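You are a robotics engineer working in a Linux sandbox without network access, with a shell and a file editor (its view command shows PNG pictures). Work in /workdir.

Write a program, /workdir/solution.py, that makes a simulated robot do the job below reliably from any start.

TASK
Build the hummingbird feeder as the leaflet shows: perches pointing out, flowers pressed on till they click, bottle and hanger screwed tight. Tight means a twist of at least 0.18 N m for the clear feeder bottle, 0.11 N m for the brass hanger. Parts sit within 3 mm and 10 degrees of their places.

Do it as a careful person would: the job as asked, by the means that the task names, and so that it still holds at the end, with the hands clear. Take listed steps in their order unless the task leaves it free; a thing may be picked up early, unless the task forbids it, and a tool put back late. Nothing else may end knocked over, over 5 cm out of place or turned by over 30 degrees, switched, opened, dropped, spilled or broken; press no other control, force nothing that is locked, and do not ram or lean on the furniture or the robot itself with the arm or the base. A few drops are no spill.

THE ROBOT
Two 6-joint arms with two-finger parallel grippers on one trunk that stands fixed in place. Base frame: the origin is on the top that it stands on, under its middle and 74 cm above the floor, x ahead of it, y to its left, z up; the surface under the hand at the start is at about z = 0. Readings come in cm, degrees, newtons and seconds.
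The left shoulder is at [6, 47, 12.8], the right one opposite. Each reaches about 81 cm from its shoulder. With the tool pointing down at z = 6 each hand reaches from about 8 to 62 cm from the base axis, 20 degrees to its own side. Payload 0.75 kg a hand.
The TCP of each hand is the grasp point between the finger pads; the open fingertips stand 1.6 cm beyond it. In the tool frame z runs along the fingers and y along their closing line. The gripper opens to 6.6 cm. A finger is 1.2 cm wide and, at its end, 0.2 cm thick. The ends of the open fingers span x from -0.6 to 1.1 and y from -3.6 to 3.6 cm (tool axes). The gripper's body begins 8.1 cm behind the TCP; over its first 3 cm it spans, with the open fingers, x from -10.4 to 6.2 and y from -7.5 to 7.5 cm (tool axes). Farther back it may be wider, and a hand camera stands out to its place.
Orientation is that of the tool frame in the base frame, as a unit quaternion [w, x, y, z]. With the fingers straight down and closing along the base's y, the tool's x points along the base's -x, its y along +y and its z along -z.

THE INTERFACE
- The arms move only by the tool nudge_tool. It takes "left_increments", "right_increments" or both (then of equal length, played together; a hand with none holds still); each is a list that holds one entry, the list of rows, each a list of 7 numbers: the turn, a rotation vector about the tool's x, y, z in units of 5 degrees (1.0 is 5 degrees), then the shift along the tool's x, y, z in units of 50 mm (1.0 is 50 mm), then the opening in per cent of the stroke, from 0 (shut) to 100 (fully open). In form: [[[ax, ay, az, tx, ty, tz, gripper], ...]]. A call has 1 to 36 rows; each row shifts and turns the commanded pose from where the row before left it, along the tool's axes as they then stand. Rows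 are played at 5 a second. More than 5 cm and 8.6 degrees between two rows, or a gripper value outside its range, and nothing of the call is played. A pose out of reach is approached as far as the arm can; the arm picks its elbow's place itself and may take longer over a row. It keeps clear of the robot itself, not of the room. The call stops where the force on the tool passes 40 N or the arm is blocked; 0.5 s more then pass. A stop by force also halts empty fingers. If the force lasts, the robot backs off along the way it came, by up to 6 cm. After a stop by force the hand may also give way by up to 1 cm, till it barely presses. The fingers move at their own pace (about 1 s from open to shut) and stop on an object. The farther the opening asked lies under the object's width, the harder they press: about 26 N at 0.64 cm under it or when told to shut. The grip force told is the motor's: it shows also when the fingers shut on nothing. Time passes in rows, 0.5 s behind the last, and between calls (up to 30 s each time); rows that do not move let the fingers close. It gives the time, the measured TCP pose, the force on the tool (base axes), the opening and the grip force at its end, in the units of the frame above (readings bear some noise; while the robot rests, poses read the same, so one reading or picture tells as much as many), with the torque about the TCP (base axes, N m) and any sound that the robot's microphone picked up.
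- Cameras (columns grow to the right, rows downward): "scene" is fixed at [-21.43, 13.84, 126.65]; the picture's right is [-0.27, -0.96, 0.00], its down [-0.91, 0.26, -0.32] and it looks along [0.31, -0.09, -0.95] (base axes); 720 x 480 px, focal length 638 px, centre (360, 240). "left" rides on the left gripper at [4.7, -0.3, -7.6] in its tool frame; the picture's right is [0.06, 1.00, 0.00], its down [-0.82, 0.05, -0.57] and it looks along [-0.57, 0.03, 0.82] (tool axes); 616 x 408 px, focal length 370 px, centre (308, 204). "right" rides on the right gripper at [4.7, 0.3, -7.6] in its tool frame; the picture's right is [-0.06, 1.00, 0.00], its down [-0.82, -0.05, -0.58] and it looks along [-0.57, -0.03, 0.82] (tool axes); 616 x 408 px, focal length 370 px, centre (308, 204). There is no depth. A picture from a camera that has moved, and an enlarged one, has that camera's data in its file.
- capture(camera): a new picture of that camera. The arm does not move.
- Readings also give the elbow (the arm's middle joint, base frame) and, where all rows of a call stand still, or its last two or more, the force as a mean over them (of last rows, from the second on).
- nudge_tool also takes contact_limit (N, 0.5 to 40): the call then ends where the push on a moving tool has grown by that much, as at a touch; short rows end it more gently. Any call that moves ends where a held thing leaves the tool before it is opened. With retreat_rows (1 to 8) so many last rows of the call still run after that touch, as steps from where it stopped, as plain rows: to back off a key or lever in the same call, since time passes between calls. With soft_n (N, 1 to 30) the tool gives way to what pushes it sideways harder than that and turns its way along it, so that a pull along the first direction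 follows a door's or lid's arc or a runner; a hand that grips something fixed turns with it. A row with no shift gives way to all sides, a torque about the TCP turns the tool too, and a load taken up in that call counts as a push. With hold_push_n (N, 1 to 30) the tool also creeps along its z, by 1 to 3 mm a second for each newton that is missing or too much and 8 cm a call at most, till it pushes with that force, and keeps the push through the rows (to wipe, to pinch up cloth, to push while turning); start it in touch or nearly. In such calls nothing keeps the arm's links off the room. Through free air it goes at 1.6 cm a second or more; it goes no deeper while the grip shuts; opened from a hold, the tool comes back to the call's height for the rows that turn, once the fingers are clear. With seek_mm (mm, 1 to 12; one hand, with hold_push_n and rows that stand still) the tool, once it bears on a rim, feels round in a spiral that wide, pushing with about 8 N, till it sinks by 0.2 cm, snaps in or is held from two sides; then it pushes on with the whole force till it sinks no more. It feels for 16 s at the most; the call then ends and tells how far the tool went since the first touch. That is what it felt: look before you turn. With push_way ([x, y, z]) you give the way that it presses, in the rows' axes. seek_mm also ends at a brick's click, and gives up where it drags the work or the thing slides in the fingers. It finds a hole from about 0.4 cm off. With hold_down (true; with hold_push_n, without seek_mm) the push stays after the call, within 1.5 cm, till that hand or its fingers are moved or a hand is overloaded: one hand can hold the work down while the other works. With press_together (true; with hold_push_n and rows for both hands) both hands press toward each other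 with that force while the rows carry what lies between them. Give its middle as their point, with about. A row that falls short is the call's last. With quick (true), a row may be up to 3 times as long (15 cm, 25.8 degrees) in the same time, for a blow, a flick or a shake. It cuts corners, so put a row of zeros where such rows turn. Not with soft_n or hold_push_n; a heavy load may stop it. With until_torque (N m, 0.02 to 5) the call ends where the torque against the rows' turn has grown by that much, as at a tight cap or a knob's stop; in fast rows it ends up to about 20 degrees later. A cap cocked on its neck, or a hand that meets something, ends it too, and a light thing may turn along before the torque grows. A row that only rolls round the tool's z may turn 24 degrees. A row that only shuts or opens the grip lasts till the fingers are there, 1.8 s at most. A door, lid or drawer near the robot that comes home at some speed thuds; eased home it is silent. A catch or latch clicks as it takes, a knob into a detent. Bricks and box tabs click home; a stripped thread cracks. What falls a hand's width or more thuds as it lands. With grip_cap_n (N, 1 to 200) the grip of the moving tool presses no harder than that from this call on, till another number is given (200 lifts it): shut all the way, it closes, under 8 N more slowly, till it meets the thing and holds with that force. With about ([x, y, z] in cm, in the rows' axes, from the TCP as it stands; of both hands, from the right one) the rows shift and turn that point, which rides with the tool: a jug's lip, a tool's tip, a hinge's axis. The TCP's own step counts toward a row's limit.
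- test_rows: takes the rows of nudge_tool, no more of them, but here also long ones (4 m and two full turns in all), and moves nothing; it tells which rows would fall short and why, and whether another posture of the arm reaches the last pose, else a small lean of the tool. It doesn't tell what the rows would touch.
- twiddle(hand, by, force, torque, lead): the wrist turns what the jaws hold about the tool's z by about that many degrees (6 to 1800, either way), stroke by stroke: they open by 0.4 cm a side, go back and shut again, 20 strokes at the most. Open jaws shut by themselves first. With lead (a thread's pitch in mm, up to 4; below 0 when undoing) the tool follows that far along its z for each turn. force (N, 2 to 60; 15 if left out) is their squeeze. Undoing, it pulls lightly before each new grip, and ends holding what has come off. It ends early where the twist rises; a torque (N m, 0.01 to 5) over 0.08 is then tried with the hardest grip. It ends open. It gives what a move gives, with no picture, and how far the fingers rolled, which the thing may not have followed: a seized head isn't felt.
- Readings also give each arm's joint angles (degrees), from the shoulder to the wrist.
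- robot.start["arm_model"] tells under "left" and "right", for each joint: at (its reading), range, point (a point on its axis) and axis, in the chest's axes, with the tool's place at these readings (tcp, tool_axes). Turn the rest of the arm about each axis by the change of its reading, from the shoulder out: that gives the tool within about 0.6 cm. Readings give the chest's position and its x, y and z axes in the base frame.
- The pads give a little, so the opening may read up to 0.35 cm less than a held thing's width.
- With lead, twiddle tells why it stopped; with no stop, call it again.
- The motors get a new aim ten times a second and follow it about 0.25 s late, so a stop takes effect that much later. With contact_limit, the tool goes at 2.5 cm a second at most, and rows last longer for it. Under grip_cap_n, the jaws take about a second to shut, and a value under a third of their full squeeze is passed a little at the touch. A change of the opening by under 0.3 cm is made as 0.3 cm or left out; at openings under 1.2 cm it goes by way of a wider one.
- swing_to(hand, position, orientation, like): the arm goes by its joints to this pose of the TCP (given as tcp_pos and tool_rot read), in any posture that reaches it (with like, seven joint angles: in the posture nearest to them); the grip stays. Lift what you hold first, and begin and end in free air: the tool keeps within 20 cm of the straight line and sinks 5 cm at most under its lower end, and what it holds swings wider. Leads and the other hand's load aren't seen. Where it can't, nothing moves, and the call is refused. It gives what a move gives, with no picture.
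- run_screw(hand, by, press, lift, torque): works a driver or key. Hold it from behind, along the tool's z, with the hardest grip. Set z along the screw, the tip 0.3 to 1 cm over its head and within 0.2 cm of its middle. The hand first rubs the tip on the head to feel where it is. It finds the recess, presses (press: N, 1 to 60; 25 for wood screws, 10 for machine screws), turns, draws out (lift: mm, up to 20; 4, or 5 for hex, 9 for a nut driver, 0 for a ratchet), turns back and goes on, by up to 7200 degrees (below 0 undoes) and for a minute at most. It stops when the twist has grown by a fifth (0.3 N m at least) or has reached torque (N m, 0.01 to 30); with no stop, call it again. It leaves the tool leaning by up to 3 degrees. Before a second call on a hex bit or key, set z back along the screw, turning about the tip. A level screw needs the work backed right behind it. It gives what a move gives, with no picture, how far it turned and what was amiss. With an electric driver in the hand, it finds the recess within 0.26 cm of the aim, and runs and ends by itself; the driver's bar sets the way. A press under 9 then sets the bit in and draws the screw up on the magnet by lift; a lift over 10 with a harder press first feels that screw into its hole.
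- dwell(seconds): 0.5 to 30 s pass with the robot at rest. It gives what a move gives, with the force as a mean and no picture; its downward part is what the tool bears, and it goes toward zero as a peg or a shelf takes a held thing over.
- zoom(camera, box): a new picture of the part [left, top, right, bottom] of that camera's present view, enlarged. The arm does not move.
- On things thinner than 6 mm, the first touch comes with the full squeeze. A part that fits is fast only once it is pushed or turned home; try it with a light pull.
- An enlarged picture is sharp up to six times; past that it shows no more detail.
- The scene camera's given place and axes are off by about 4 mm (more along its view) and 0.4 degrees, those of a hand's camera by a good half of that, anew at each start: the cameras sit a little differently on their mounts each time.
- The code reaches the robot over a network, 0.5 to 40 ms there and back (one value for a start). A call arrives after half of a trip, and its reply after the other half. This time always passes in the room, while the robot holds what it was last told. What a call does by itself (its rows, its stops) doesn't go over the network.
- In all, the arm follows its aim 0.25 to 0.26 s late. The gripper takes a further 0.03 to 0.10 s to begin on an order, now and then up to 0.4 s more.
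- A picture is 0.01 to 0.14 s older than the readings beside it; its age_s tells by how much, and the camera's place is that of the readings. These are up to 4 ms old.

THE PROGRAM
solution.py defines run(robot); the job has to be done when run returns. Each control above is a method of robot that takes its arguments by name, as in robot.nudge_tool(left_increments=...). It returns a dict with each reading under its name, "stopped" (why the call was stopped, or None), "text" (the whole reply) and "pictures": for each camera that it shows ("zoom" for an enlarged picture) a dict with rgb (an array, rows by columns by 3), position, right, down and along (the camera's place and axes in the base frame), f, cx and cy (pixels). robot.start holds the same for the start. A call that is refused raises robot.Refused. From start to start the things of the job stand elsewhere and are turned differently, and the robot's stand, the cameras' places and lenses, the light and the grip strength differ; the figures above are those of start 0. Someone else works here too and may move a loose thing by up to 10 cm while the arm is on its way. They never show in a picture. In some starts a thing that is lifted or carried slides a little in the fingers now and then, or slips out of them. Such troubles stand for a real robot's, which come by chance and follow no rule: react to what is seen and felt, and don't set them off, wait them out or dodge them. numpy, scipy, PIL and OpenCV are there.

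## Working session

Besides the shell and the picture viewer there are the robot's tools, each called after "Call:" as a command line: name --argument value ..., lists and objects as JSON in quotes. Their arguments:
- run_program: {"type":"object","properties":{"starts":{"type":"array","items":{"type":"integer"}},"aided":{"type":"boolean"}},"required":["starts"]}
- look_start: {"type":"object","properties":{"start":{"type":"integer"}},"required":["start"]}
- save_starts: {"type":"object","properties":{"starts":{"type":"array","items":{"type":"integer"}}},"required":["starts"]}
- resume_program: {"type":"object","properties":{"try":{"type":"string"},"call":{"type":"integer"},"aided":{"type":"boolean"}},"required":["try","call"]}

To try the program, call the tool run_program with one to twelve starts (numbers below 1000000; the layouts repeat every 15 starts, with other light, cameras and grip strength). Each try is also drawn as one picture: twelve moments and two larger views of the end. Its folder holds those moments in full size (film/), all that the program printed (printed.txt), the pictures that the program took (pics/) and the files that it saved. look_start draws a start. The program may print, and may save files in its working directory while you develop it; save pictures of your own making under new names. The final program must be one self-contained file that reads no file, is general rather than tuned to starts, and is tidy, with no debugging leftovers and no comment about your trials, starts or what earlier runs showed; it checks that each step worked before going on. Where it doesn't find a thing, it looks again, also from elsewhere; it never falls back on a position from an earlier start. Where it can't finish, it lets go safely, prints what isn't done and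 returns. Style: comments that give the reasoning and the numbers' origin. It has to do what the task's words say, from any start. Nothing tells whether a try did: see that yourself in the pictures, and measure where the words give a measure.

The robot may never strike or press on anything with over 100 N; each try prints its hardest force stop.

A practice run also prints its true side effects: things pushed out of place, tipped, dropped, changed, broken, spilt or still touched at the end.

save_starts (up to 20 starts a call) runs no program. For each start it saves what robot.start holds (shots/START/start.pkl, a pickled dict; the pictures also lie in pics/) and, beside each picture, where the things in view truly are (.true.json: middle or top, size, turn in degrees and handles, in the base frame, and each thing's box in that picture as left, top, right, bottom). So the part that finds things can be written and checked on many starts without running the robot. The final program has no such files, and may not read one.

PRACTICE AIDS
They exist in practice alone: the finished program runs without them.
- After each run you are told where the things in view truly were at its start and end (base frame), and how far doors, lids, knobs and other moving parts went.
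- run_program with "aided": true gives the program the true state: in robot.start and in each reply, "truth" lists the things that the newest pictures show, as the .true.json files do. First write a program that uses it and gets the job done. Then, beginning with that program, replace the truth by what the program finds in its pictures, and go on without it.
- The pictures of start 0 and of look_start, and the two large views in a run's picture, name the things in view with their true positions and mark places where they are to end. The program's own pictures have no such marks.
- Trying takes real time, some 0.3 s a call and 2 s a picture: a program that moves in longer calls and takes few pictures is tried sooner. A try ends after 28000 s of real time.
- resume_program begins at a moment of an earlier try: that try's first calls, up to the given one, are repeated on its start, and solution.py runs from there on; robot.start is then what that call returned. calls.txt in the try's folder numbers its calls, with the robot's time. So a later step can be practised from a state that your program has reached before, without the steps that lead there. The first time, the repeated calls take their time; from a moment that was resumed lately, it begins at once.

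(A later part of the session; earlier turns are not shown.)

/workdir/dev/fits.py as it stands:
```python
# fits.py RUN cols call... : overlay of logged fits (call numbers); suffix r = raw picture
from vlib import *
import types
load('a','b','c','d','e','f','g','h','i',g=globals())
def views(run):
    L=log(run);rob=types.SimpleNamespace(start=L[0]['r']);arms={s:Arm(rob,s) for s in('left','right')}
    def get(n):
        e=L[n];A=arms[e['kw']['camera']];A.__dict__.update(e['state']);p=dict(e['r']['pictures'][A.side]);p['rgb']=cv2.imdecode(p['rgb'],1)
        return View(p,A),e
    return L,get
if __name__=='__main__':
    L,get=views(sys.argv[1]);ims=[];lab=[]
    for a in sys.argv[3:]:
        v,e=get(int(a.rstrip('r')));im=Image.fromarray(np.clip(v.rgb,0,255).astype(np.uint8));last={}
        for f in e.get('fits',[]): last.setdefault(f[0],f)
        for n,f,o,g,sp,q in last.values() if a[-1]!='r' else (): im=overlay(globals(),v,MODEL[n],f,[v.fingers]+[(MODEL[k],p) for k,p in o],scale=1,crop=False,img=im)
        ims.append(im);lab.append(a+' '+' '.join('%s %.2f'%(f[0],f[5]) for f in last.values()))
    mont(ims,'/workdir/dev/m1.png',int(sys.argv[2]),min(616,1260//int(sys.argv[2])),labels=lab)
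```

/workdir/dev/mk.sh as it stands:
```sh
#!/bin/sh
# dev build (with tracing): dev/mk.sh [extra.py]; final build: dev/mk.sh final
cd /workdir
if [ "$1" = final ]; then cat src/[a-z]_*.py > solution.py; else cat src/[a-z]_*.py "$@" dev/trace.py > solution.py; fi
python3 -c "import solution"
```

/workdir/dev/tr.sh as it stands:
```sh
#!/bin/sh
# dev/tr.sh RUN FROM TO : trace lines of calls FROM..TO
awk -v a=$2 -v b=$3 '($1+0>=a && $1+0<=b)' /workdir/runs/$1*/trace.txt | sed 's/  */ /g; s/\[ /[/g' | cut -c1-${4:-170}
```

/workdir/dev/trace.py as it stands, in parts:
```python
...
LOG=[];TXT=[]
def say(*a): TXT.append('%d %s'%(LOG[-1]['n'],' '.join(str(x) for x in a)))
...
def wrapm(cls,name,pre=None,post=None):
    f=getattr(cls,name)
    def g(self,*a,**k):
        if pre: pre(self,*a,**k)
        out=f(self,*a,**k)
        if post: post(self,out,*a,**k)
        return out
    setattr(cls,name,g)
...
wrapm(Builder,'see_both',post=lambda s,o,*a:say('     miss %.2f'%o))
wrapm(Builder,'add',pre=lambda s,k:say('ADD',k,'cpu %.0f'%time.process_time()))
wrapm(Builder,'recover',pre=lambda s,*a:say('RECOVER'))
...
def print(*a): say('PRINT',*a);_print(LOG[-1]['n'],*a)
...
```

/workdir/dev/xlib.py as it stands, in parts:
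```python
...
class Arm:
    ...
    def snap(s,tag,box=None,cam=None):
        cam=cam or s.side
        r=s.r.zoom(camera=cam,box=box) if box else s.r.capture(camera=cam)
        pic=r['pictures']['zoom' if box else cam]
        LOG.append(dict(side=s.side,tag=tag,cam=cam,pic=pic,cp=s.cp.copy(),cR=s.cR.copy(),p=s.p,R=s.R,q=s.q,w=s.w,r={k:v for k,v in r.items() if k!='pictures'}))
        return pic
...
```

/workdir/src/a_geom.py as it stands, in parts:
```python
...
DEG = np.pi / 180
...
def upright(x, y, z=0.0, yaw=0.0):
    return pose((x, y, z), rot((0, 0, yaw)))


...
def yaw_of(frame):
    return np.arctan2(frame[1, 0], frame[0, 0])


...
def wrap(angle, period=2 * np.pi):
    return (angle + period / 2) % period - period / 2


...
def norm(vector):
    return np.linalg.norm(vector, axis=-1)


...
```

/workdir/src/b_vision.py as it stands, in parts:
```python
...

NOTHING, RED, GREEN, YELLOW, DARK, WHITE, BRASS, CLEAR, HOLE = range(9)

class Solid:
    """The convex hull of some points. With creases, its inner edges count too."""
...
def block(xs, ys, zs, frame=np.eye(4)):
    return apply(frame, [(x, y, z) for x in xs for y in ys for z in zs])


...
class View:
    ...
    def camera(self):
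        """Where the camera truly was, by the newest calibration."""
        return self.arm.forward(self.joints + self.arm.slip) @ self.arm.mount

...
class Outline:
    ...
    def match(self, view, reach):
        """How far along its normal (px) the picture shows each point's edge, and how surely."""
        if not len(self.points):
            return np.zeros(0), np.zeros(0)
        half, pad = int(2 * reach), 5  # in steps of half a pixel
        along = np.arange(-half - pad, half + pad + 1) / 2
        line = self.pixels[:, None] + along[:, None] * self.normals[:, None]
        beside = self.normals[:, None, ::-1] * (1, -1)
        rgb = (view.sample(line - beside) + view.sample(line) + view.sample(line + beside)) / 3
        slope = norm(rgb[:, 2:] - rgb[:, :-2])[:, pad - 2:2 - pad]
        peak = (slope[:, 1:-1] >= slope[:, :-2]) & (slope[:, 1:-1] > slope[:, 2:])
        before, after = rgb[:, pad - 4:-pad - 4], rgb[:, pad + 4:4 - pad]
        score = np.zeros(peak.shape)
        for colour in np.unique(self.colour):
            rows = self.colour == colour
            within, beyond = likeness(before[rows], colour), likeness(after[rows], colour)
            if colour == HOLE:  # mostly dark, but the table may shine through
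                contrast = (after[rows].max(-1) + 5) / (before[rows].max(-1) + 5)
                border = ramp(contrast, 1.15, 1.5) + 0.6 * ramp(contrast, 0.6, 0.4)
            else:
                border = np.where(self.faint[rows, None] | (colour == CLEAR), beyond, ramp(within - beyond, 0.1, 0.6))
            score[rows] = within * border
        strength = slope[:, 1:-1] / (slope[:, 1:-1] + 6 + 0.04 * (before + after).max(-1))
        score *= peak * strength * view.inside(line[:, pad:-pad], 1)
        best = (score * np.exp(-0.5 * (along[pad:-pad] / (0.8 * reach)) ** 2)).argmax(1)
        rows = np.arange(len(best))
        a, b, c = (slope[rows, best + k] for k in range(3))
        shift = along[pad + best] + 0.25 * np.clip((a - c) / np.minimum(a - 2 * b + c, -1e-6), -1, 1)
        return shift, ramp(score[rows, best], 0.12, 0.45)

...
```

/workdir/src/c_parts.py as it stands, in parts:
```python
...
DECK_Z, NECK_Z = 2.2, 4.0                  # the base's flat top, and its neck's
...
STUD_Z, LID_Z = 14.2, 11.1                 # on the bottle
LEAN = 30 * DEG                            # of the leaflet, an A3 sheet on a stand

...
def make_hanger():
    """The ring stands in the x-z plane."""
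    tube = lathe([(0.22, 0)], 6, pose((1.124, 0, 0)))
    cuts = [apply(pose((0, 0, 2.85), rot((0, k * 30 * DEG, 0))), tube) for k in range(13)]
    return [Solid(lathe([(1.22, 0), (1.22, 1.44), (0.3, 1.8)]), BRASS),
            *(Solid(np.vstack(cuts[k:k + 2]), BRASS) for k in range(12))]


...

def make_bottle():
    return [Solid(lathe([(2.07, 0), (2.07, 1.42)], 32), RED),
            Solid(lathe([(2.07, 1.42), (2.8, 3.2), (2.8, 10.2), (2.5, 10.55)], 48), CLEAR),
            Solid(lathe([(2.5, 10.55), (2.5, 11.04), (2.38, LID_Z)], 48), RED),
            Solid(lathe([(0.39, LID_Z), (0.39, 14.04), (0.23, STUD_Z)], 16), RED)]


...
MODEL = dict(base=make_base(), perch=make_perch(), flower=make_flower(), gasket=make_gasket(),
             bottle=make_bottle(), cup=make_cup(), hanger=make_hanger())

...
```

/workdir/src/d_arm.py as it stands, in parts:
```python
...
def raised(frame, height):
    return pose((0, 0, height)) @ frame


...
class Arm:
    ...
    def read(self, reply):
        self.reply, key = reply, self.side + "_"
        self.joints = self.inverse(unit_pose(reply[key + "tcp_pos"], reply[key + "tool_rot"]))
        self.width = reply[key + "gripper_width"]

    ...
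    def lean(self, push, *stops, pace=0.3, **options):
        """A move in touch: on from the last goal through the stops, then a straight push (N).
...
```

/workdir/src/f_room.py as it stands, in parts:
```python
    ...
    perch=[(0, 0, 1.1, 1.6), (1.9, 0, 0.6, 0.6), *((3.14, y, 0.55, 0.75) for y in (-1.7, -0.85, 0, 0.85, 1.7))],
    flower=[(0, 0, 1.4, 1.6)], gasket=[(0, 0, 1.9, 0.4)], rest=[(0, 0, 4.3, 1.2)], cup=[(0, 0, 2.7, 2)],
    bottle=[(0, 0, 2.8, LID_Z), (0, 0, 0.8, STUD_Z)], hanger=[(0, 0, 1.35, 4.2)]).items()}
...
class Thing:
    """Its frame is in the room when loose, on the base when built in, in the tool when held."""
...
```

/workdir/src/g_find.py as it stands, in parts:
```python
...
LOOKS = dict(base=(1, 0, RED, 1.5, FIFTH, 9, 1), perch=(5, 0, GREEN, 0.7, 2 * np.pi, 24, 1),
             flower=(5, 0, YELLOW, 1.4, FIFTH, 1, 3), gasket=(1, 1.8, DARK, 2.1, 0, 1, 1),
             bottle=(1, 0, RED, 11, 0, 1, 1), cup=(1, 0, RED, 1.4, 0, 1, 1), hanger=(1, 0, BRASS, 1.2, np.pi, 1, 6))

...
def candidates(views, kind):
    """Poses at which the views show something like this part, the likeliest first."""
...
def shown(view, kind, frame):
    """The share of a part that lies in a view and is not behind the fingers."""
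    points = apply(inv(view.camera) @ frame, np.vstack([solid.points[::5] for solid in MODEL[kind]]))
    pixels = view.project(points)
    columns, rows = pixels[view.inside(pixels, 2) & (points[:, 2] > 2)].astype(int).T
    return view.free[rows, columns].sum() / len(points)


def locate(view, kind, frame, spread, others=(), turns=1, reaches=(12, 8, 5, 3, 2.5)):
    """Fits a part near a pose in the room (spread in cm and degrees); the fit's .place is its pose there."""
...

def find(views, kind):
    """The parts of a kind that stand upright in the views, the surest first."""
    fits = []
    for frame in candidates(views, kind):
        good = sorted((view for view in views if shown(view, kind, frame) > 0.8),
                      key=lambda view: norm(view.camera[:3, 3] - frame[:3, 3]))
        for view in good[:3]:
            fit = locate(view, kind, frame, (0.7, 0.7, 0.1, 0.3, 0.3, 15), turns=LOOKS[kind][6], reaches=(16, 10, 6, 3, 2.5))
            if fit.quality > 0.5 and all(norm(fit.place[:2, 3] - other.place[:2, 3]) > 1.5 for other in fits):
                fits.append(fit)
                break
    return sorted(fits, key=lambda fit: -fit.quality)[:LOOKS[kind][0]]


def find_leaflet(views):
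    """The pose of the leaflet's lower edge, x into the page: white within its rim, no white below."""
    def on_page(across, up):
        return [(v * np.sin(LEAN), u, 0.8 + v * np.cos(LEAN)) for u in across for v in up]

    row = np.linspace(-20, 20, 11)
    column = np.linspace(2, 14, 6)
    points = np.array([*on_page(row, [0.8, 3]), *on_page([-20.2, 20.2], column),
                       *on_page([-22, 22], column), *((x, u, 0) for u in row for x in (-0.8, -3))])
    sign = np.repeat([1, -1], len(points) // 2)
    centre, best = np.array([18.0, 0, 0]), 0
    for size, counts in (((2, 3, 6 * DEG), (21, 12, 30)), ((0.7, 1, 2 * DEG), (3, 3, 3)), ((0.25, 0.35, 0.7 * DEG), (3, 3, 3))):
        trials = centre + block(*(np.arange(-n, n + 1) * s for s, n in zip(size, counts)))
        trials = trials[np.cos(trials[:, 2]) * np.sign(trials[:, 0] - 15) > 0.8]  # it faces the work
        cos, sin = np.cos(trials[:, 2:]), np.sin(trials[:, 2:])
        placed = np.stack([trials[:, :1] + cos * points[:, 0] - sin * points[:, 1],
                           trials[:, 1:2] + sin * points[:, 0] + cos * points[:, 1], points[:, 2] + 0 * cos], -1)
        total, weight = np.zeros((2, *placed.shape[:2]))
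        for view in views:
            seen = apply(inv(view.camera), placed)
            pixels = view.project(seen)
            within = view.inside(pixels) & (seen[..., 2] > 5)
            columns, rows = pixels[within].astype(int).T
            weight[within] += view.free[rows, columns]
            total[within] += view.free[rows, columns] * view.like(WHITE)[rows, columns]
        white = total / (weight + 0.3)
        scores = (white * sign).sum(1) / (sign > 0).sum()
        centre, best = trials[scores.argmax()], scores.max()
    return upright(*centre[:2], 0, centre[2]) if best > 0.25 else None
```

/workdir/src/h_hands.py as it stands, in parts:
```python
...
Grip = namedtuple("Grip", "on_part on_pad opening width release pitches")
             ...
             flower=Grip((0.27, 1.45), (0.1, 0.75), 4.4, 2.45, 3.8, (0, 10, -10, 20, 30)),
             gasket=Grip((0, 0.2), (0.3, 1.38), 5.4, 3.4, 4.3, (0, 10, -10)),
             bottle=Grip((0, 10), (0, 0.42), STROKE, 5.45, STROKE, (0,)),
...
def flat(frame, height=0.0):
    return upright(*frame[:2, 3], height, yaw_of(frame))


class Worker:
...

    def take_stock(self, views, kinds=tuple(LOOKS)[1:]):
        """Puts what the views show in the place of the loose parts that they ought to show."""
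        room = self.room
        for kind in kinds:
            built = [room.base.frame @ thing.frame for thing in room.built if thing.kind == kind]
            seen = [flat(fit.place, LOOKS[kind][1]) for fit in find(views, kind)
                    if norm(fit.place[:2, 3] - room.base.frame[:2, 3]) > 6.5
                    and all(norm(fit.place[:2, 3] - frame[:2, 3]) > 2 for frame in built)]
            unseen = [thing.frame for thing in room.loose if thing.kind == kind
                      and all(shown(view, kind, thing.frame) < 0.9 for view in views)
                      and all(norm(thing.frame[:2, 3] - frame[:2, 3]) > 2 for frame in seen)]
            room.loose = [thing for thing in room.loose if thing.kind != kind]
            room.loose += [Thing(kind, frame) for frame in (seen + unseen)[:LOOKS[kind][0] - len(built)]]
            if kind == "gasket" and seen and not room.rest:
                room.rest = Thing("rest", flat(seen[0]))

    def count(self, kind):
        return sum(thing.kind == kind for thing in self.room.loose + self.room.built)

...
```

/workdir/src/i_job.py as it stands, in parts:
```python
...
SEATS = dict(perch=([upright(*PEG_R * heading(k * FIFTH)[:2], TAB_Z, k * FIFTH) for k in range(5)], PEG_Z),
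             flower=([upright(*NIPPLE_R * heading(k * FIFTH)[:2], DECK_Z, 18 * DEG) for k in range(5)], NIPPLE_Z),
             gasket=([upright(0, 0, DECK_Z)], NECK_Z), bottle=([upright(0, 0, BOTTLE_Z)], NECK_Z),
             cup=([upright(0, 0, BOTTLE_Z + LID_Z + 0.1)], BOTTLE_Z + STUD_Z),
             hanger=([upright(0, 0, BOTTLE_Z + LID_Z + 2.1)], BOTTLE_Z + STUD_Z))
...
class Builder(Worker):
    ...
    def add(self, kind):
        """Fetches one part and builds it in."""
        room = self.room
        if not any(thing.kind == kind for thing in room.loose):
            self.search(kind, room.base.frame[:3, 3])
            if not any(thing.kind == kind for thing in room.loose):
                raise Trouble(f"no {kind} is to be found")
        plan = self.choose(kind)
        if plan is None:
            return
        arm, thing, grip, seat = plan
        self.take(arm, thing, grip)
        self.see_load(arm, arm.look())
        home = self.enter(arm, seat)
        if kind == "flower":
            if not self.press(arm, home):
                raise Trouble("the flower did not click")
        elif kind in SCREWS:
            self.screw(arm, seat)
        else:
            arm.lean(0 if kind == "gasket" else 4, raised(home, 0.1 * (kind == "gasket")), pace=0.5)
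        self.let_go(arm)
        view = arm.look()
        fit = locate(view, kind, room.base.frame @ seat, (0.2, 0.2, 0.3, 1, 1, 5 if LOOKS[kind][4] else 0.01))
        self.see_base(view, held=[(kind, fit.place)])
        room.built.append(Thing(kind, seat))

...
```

View /workdir/dev/m1.png

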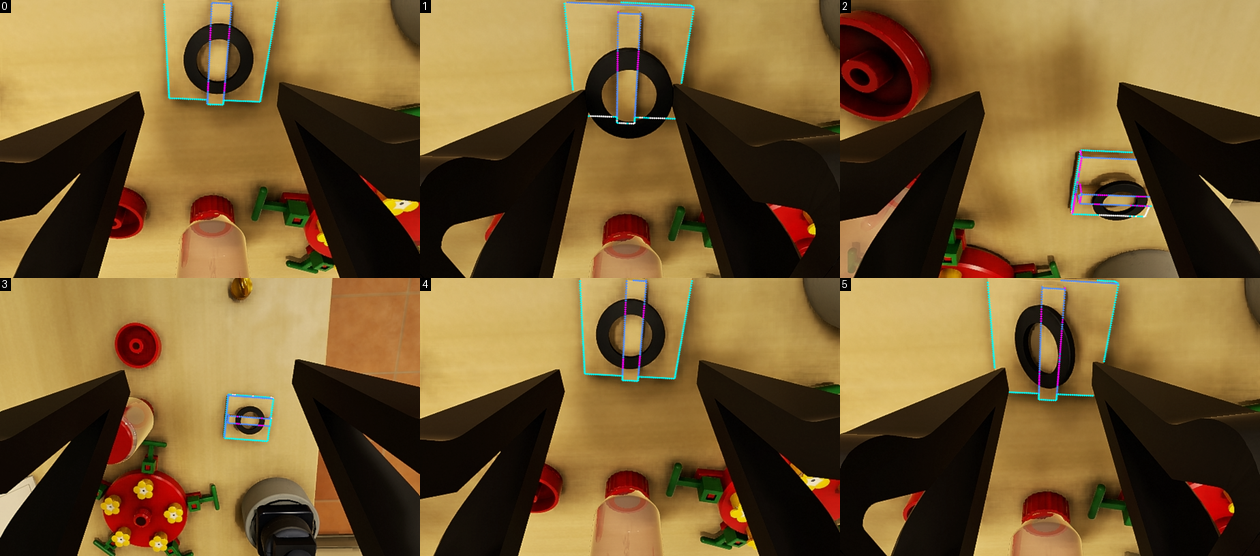

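```bash
cd /workdir; cat > dev/ed.py <<'EOF'
def sub(path, old, new):
    path='/workdir/src/'+path
    s=open(path).read()
    assert s.count(old)==1,(path,old[:80],s.count(old))
    open(path,'w').write(s.replace(old,new))
def between(path,a,b,new):
    path='/workdir/src/'+path
    s=open(path).read()
    i=s.index(a);j=s.index(b,i) if b else len(s)
    open(path,'w').write(s[:i]+new+s[j:])
EOF
cd dev; python - <<'EOF'
from ed import *
sub('c_parts.py','''def make_bottle():''','''def make_rest():
    """The gasket lies across this wooden block's ridge, which runs along x."""
    return [Solid(block((-3, 3), (-3, 3), (0, 0.8)), CLEAR),
            Solid(block((-2.8, 2.8), (-0.5, 0.5), (0.8, RIDGE_Z)), CLEAR, True)]


def make_bottle():''')
sub('c_parts.py','''hanger=make_hanger())''','''hanger=make_hanger(), rest=make_rest())''')
sub('c_parts.py','''LEAN = 30''','''RIDGE_Z = 1.8                              # of the gasket's rest
LEAN = 30''')
sub('f_room.py','''gasket=[(0, 0, 1.9, 0.4)], rest=[(0, 0, 4.3, 1.2)], cup=[(0, 0, 2.7, 2)],''','''gasket=[(0, 0, 1.9, 0.4)], cup=[(0, 0, 2.7, 2)],
    rest=[(0, 0, 4.3, 0.8), *((x, 0, 1.3, RIDGE_Z) for x in (-2.3, 2.3))],''')
sub('g_find.py','''gasket=(1, 1.8, DARK''','''gasket=(1, RIDGE_Z, DARK''')
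sub('g_find.py','''hanger=(1, 0, BRASS, 1.2, np.pi, 1, 6))''','''hanger=(1, 0, BRASS, 1.2, np.pi, 1, 6),
             rest=(1, 0, CLEAR, 0.8, np.pi, 1, 12))
PARTS = ("perch", "flower", "gasket", "bottle", "cup", "hanger")''')
between('g_find.py','def find(views','def find_leaflet','''def confirm(views, kind, frame):
    """The fit of a part near a pose in the first of the three nearest views that shows it, or None."""
    good = sorted((view for view in views if shown(view, kind, frame) > 0.8),
                  key=lambda view: norm(view.camera[:3, 3] - frame[:3, 3]))
    for view in good[:3]:
        fit = locate(view, kind, frame, (0.7, 0.7, 0.1, 0.3, 0.3, 15), turns=LOOKS[kind][6], reaches=(16, 10, 6, 3, 2.5))
        if fit.quality > 0.5:
            return fit
    return None


def find(views, kind):
    """The parts of a kind that stand upright in the views, the surest first."""
    fits = []
    for fit in filter(None, (confirm(views, kind, frame) for frame in candidates(views, kind))):
        if all(norm(fit.place[:2, 3] - other.place[:2, 3]) > 1.5 for other in fits):
            fits.append(fit)
    return sorted(fits, key=lambda fit: -fit.quality)[:LOOKS[kind][0]]


''')
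sub('h_hands.py','kinds=tuple(LOOKS)[1:]','kinds=PARTS')
sub('h_hands.py','''            if kind == "gasket" and seen and not room.rest:
                room.rest = Thing("rest", flat(seen[0]))
''','''            fit = confirm(views, "rest", flat(seen[0])) if kind == "gasket" and seen else None
            if fit:
                room.rest = Thing("rest", flat(fit.place))
''')
sub('h_hands.py','gasket=Grip((0, 0.2), (0.3, 1.38), 5.4, 3.4, 4.3, (0, 10, -10))','gasket=Grip((0, 0.2), (0.3, 1.17), 5.4, 3.0, 4.3, (0, 10, -10))')
sub('i_job.py','gasket=([upright(0, 0, DECK_Z)], NECK_Z)','gasket=([upright(0, 0, DECK_Z + 0.45)], NECK_Z)')
sub('i_job.py','''arm.lean(0 if kind == "gasket" else 4, raised(home, 0.1 * (kind == "gasket")), pace=0.5)''','''arm.lean(0 if kind == "gasket" else 4, raised(home, -0.1 * (kind == "gasket")), pace=0.5)''')
EOF
cat > late.py <<'EOF'

# dev: skip perches and flowers
_gb=Worker.get_bearings
def gb(s):
    _gb(s)
    for k in ('perch','flower'): s.room.built+=[Thing(k,f) for f in SEATS[k][0]]
Worker.get_bearings=gb
EOF
python - <<'EOF'
s=open('trace.py').read()
s=s.replace("wrapm(Builder,'add',pre=lambda s,k:say('ADD',k,'cpu %.0f'%time.process_time()))","""def snap(s):
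    R=s.room;t=lambda x:x and (x.kind,x.frame.copy())
    LOG[-1]['room']=dict(base=t(R.base),rest=t(R.rest),leaflet=R.leaflet,loose=[t(x) for x in R.loose],built=[t(x) for x in R.built],arms=[dict(slip=A.slip.copy(),mount=A.mount.copy(),joints=A.joints.copy(),gain=A.gain.copy()) for A in s.arms],busy=s.busy and s.busy.side)
wrapm(Builder,'add',pre=lambda s,k:(say('ADD',k,'cpu %.0f'%time.process_time()),snap(s)))""")
open('trace.py','w').write(s)
EOF
cd ..; dev/mk.sh dev/late.py
```

```text
(no output)
```

Call:
run_program --starts '[0]'

```text
start 0: the program ran to its end; ended at 179 s after 86 calls; force stops 0; side effects: hf bottle is still touched; picture: runs/022_start0/film.png
truly, at the start (base frame, cm): feeder base middle [17.6, 4.3, 2.0], turned -81.0 degrees; green perch middle [18.2, 21.4, 0.8], turned -127.0 degrees; green perch middle [20.5, 30.3, 0.8], turned -82.0 degrees; green perch middle [19.7, 37.2, 0.8], turned -117.0 degrees; green perch middle [25.6, 22.0, 0.8], turned -97.0 degrees; green perch middle [27.3, 30.9, 0.8], turned -88.0 degrees; black gasket middle [4.1, -14.1, 2.0], turned -96.0 degrees; red ant guard cup middle [17.8, -24.1, 1.0], turned -79.0 degrees; yellow flower middle [4.1, 16.2, 0.8], turned -125.0 degrees; yellow flower middle [10.9, 30.8, 0.8], turned -80.0 degrees; yellow flower middle [-2.5, 32.1, 0.8], turned -96.0 degrees; yellow flower middle [3.9, 21.7, 0.8], turned -123.0 degrees; yellow flower middle [1.5, 27.5, 0.8], turned -105.0 degrees; clear feeder bottle middle [19.0, -15.3, 7.1], turned -120.0 degrees; brass hanger middle [5.0, -30.2, 2.1], turned -73.0 degrees; leaflet middle [43.6, 15.5, 13.3], turned -85.0 degrees
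truly, at the end (base frame, cm): feeder base middle [17.5, -0.8, 2.0], turned -80.0 degrees; green perch middle [18.2, 21.4, 0.8], turned -127.0 degrees; green perch middle [20.5, 30.3, 0.8], turned -82.0 degrees; green perch middle [19.7, 37.2, 0.8], turned -117.0 degrees; green perch middle [25.6, 22.0, 0.8], turned -97.0 degrees; green perch middle [27.3, 30.9, 0.8], turned -88.0 degrees; black gasket middle [18.0, -0.8, 2.4], turned -90.0 degrees; red ant guard cup middle [17.8, -24.1, 1.0], turned -79.0 degrees; yellow flower middle [4.1, 16.2, 0.8], turned -125.0 degrees; yellow flower middle [10.9, 30.8, 0.8], turned -80.0 degrees; yellow flower middle [-2.5, 32.1, 0.8], turned -96.0 degrees; yellow flower middle [3.9, 21.7, 0.8], turned -123.0 degrees; yellow flower middle [1.5, 27.5, 0.8], turned -105.0 degrees; clear feeder bottle middle [19.0, -15.2, 7.2], turned -119.0 degrees; brass hanger middle [5.0, -30.2, 2.1], turned -73.0 degrees; gasket rest middle [4.0, -14.2, 0.9], turned -94.0 degrees
86 the right arm was stopped: stopped in row 4 (right hand): the held thing left the tool; the commanded pose is now the measured one
eption, another exception occurred:

Traceback (most recent call last):
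  File "solution.py", line 1542, in run
    try: _run(Spy(robot))
         ~~~~^^^^^^^^^^^^
  File "solution.py", line 1467, in run
    Builder(robot).build()
    ~~~~~~~~~~~~~~~~~~~~^^
  File "solution.py", line 1460, in build
    self.recover()
    ~~~~~~~~~~~~^^
  File "solution.py", line 1513, in g
    out=f(self,*a,**k)
  File "solution.py", line 1443, in recover
    raise Trouble("holding")
<run_path>.Trouble: holding
```

```bash
cd /workdir; dev/tr.sh 022 45 86 150 | grep -v "find\|Trace"; sed -n '84,90p' runs/022*/calls.txt | cut -c1-400; cd dev; python fits.py 022 3 $(grep "fit held gasket" ../runs/022*/trace.txt | awk '{print $1}' | uniq | sed -n '1p;3p') $(grep "fit gasket\|fit bottle" ../runs/022*/trace.txt | awk '{print $1}' | uniq | tail -3)
```

```text
45 fit base q0.91 [3.8 -2.7 2.5 0.5 -0. 4. ]
45 fit base q0.92 [-0. -0. 0. 0. 0. 0.]
45 calib [1.4 1.7 1.5 1.6 1.2 1.5 3.4 3.3 1.6 1.2 2. 1.9 1.3 2.1] [18.17 4.27] [array([1. , -0.2, 0.2, -0.5, -2.2, -0.7]), array([1.5, 0.1, -0.1, -1.4
45 fit rest q0.87 [0.8 1.4 -0.3 -0. -0. 82.5]
45 SHIFT BASE [-34.77 -35.93 0. 0. 0. 0. ] [18.17 -0.73]
46 travel right p[29.9 -46.9 30.1] e[-1.3 0.9 0.7] F[-5.2 0.3 -6.4] w6.60 yaw -0
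47 travel left p[18.7 4.2 8.9] e[4.2 1.4 -2.8] F[-3.5 10.9 -1.9] w4.00 yaw -61
48 fit base q0.96 [-0.5 -0.4 0.2 0.1 -0.1 -0.5]
50 approach x1 p[18.3 3.9 4.3] e[-0.2 -0.2 1. ] F[1. -1.5 3.6] w4.00
51 grip 0 w 2.11 26.4
55 grip 3.6 w 3.6 0.1
57 fit base q0.96 [-0.4 1.4 0.7 0. -0. -0.4]
57 ADD gasket cpu 32
57 TAKE gasket right [3.73 -14.11] pitch 0
58 travel left p[30. 47. 30.] e[0.2 -0.4 0.1] F[-6.1 -1. -6.8] w3.60 yaw 0
59 travel right p[4. -14. 8.] e[1.5 -1.6 -1.4] F[1.2 -7.8 0.6] w5.39 yaw 60
60 fit gasket q0.91 [3.1 0.9 0.2 0. -0. -0. ]
63 approach x2 p[3.9 -13.4 3.4] e[-1. 1.2 2.5] F[-1.6 -1. 19.8] w5.42
64 !! stopped in row 1 (right hand): the held thing left the tool; the commanded pose is now the measured one stopped in row 1 (right hand): the held 
64 grip 3.0 w 2.94 2.2
66 fit held gasket q0.85 [2.1 -0.1 0.3 0.1 0.9 0. ]
66 fit held gasket q0.86 [2. -0.1 0.6 0.1 1.8 0. ]
66 load vs taken [2.1 -0.1 0.3 0.1 0.9 0. ]
67 travel right p[17.7 -0. 8. ] e[-4.4 1.1 -1.5] F[-2.9 -11.6 -1.7] w2.91 yaw 74
68 fit held gasket q0.75 [2.1 -0.1 0.2 -0. 0.9 -0. ]
68 fit held gasket q0.77 [2. -0.1 0.8 -0. 2.8 -0. ]
68 load vs taken [2.1 -0.1 0.2 -0. 0.9 -0. ]
68 fit base q0.93 [0.8 0.4 0. -0. 0.1 0.1]
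68 miss 0.53
72 approach x4 p[18.2 -0.1 6.1] e[-0. -0.6 2.3] F[-0.3 1.8 3.5] w2.91
73 fit held gasket q0.81 [2.1 -0.1 0.2 0.1 1. 0. ]
73 fit held gasket q0.82 [2. -0.1 0.6 0.2 2.1 0. ]
73 load vs taken [2.1 -0.1 0.2 0.1 1. 0. ]
73 fit base q0.90 [-0.6 -0.3 -0.1 0.1 0.1 0.8]
73 miss 0.03
74 lean 0 p[18.2 -0.1 5.3] e[0.1 -0.6 2.7] F[0.5 1.5 3.3] w3.07
75 lean 4 p[18.1 -0.3 4.7] e[-0.4 -2.3 -3.7] F[-0.7 -1.78 2.35] w3.56
76 lean 0 p[18.2 -0.2 4. ] e[-0.2 -1.9 -2. ] F[-0.64 -2.26 1.56] w3.56
78 grip 4.3 w 4.28 0.1
80 fit gasket q0.77 [-1.6 -0.1 -4.4 0.1 0.1 -0. ]
80 fit base q0.81 [-1. -0.7 0.4 0.1 0. -0. ]
80 ADD bottle cpu 34
80 TAKE bottle right [18.66 -15.28] pitch 0
81 travel right p[18.6 -15.2 15.5] e[-0.3 0.5 1. ] F[3.8 9.3 2.3] w6.57 yaw 58
82 fit bottle q0.94 [-0.6 -2.1 -0. 0. 0. 0. ]
84 approach x1 p[18.8 -15.5 10.4] e[0.4 -0.4 0.2] F[-1. 0.6 4.7] w6.57
85 grip 0 w 5.49 26.3
86 !! stopped in row 4 (right hand): the held thing left the tool; the commanded pose is now the measured one stopped in row 4 (right hand): the held 
86 PRINT the right arm was stopped: stopped in row 4 (right hand): the held thing left the tool; the commanded pose is now the measured one
86 RECOVER
86 END cpu 35
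84 175.9 s nudge_tool
85 177.3 s nudge_tool
86 179.3 s nudge_tool
```

View /workdir/dev/m1.png

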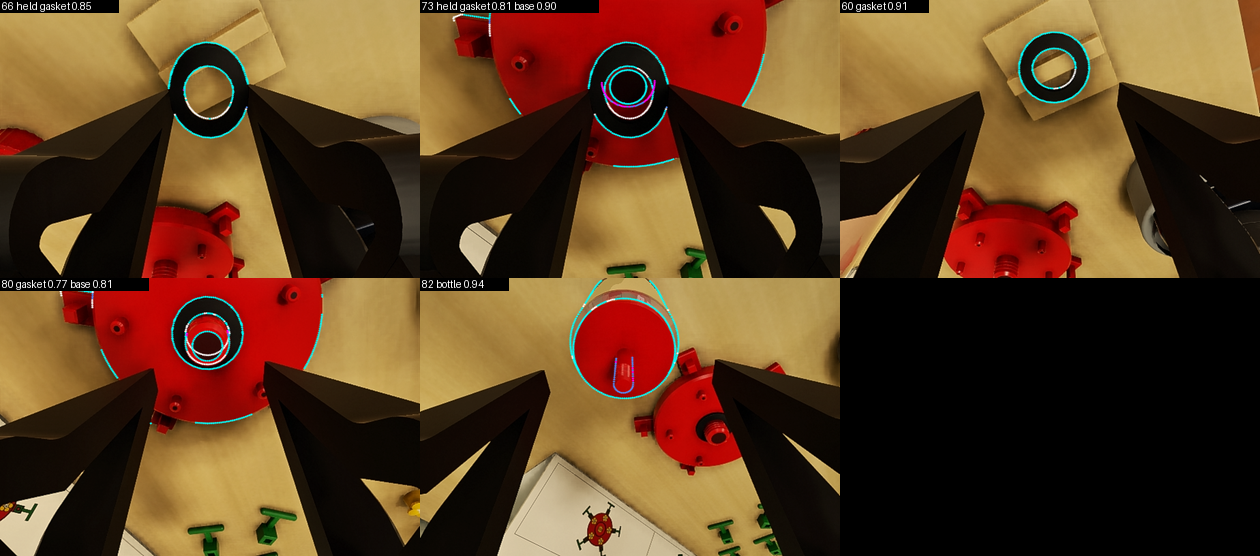

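```bash
cd /workdir/dev; python - <<'EOF'
from fits import *
L,get=views('022')
for n in (63,64,85,86):
    r=L[n]['r'];print(n,[np.round(x,2).tolist() for x in L[n]['kw']['right_increments'][0]] if n>63 else '');print({k:v for k,v in r.items() if k.startswith('right_') and 'joint' not in k and 'elbow' not in k},r['time'])
EOF
grep -n "bottle" y*.py | cut -c1-250 | head -5
```

```text
63 
{'right_tcp_pos': [3.32, -12.82, 3.5], 'right_tool_rot': [0.016, -0.495, 0.868, 0.015], 'right_ft_force': [-1.6, -1.0, 19.8], 'right_moment': [-0.65, -0.4, -0.21], 'right_gripper_width': 5.42, 'right_grasp_force': 1.2} 148.3
64 [[0.0, 0.0, 0.0, 0.0, 0.0, 0.0, 45.45]]
{'right_tcp_pos': [3.97, -12.7, 3.54], 'right_tool_rot': [0.021, -0.492, 0.87, 0.017], 'right_ft_force': [0.3, 2.1, 2.8], 'right_mean force': [0.74, -1.67, 17.53], 'right_moment': [-0.34, -0.18, 0.01], 'right_gripper_width': 2.94, 'right_grasp_force': 2.2} 150.2
85 [[0.0, 0.0, 0.0, 0.0, 0.0, 0.0, 0.0]]
{'right_tcp_pos': [18.67, -14.73, 10.38], 'right_tool_rot': [0.019, -0.486, 0.874, 0.002], 'right_ft_force': [0.1, 1.4, 5.3], 'right_mean force': [0.01, 1.48, 5.86], 'right_moment': [-0.23, -0.01, -0.04], 'right_gripper_width': 5.49, 'right_grasp_force': 26.3} 177.3
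86 [[-0.07, -0.36, 0.02, -0.08, 0.0, -0.34, 0.0], [0.0, -0.02, 0.05, -0.0, 0.04, -0.23, 0.0], [0.0, -0.01, 0.01, -0.01, -0.0, -0.18, 0.0], [0.0, -0.01, 0.0, -0.0, -0.0, -0.09, 0.0]]
{'right_tcp_pos': [18.63, -14.65, 13.52], 'right_tool_rot': [0.021, -0.483, 0.875, 0.003], 'right_ft_force': [0.8, 1.1, 1.0], 'right_moment': [-0.2, 0.07, 0.01], 'right_gripper_width': 0.68, 'right_grasp_force': 26.1} 179.3
y10.py:4:        R.capture(camera='right');b,c=things(R,'bottle'),things(R,n);return (b[0]['yaw'],(c[0]['yaw']-b[0]['yaw'])%360,c[0]['centre'],c[0]['tilt']) if b and c else None
y5.py:11:        A.opening=6.6;A.go(raised(P@G,7));v=A.look();P,f=locate(A,v,'bottle',P,[.5,.5,.05,.2,.2,.01],reaches=(24,16,10,6,3,2.5));print(P[:3,3],f.quality)
y5.py:12:        A.go(P@G,pace=1);show(A,'at');A.grip(0,200);show(A,'shut');I=inv(A.hand)@P;A.go(raised(A.hand,7),pace=2);v=A.look();P,f=locate(A,v,'bottle',A.hand@I,[.2,.2,.1,2,2,.01]);print(o6(I,inv(A.hand)@P),f.quality);I=inv(A.hand)@P
y5.py:13:        S=upright(0,0,NECK_Z,yaw_of(P)-yaw_of(W));A.go(raised(W@S@inv(I),2.5));A.go(raised(W@S@inv(I),.8),pace=1);I,W=both(A,'bottle',I,W,S,'hover');dump('s5',[L,A],W=W,I=I,S=S)
y5.py:15:        I,W=both(A,'bottle',I,W,S,'down')
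```

View /workdir/runs/022_start0/film.png

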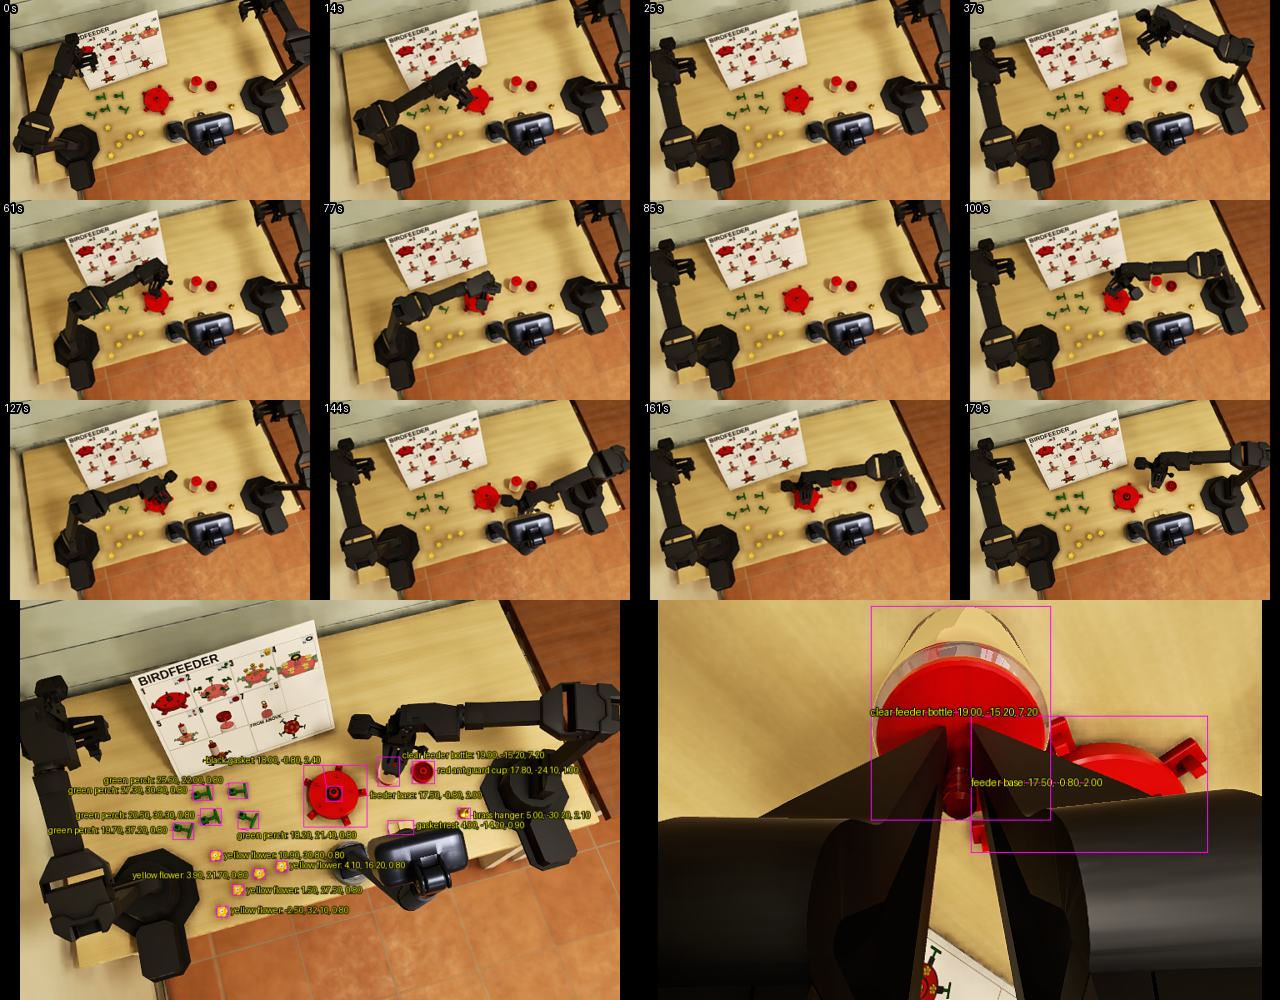

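```bash
cd /workdir/dev; sed -n 10p y5.py | cut -c1-300; python - <<'EOF'
from ed import *
sub('b_vision.py','NOTHING, RED, GREEN, YELLOW, DARK, WHITE, BRASS, CLEAR, HOLE = range(9)','NOTHING, RED, GREEN, YELLOW, DARK, WHITE, BRASS, HOLE, CLEAR, WOOD = range(10)')
sub('b_vision.py','(colour == CLEAR), beyond','(colour in (CLEAR, WOOD)), beyond')
sub('c_parts.py','(0, 0.8)), CLEAR),','(0, 0.8)), WOOD),')
EOF
cat > t1.py <<'EOF'
from fits import *
import glob
for run,p,yaw in (('022',(3.8,-14.1),-6),('021',(3.8,-14.1),-6),('019_start8',(25.7,15.6),190),('019_start13',None,None)):
    L,get=views(run);V=[get(e['n'])[0] for e in L if e['call']=='capture' and e['n']<46]
    st=[e['state'] for e in L if e['call']=='capture' and e['n']<60]
    g=find(V,'gasket')
    if not g: print('none');continue
    fr=flat(g[0].place);print(run,fr[:2,3])
    for v in sorted((v for v in V if shown(v,'rest',fr)>.8),key=lambda v:norm(v.camera[:3,3]-fr[:3,3]))[:5]:
        out=[]
        for k in range(12):
            f=locate(v,'rest',fr@upright(0,0,0,k*15*DEG),(0.7, 0.7, 0.1, 0.3, 0.3, 15),[('gasket',g[0].place)],reaches=(16, 10, 6, 3, 2.5));out.append((round(f.quality,2),round(wrap(yaw_of(f.place),np.pi)/DEG)))
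        print('  d%.0f'%norm(v.camera[:3,3]-fr[:3,3]),sorted(set(out),reverse=True)[:5])
EOF
python t1.py
```

```text
        A.go(raised(A.hand,12));P=upright(19,-15.3,0,yaw_of(A.hand@pose(axes=DOWN)));G=hand_pose((.3,0,1.62+8.8),0,0)
022 [  3.68 -14.15]
  d39 [(np.float64(0.97), -7), (np.float64(0.96), -7), (np.float64(0.8), 83), (np.float64(0.79), 83), (np.float64(0.78), 83)]
  d45 [(np.float64(0.92), -7), (np.float64(0.91), -7), (np.float64(0.79), -7), (np.float64(0.78), -7), (np.float64(0.66), 83)]
021 [  3.73 -14.38]
  d39 [(np.float64(0.95), -7), (np.float64(0.94), -7), (np.float64(0.82), -7), (np.float64(0.79), 83), (np.float64(0.77), 83)]
  d45 [(np.float64(0.92), -7), (np.float64(0.8), -7), (np.float64(0.79), -7), (np.float64(0.65), 83), (np.float64(0.64), 83)]Traceback (most recent call last):
  File "/workdir/dev/t1.py", line 4, in <module>
    L,get=views(run);V=[get(e['n'])[0] for e in L if e['call']=='capture' and e['n']<46]
                        ~~~^^^^^^^^
  File "/workdir/dev/fits.py", line 8, in get
    e=L[n];A=arms[e['kw']['camera']];A.__dict__.update(e['state']);p=dict(e['r']['pictures'][A.side]);p['rgb']=cv2.imdecode(p['rgb'],1)
                                                       ~^^^^^^^^^
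KeyError: 'state'
```

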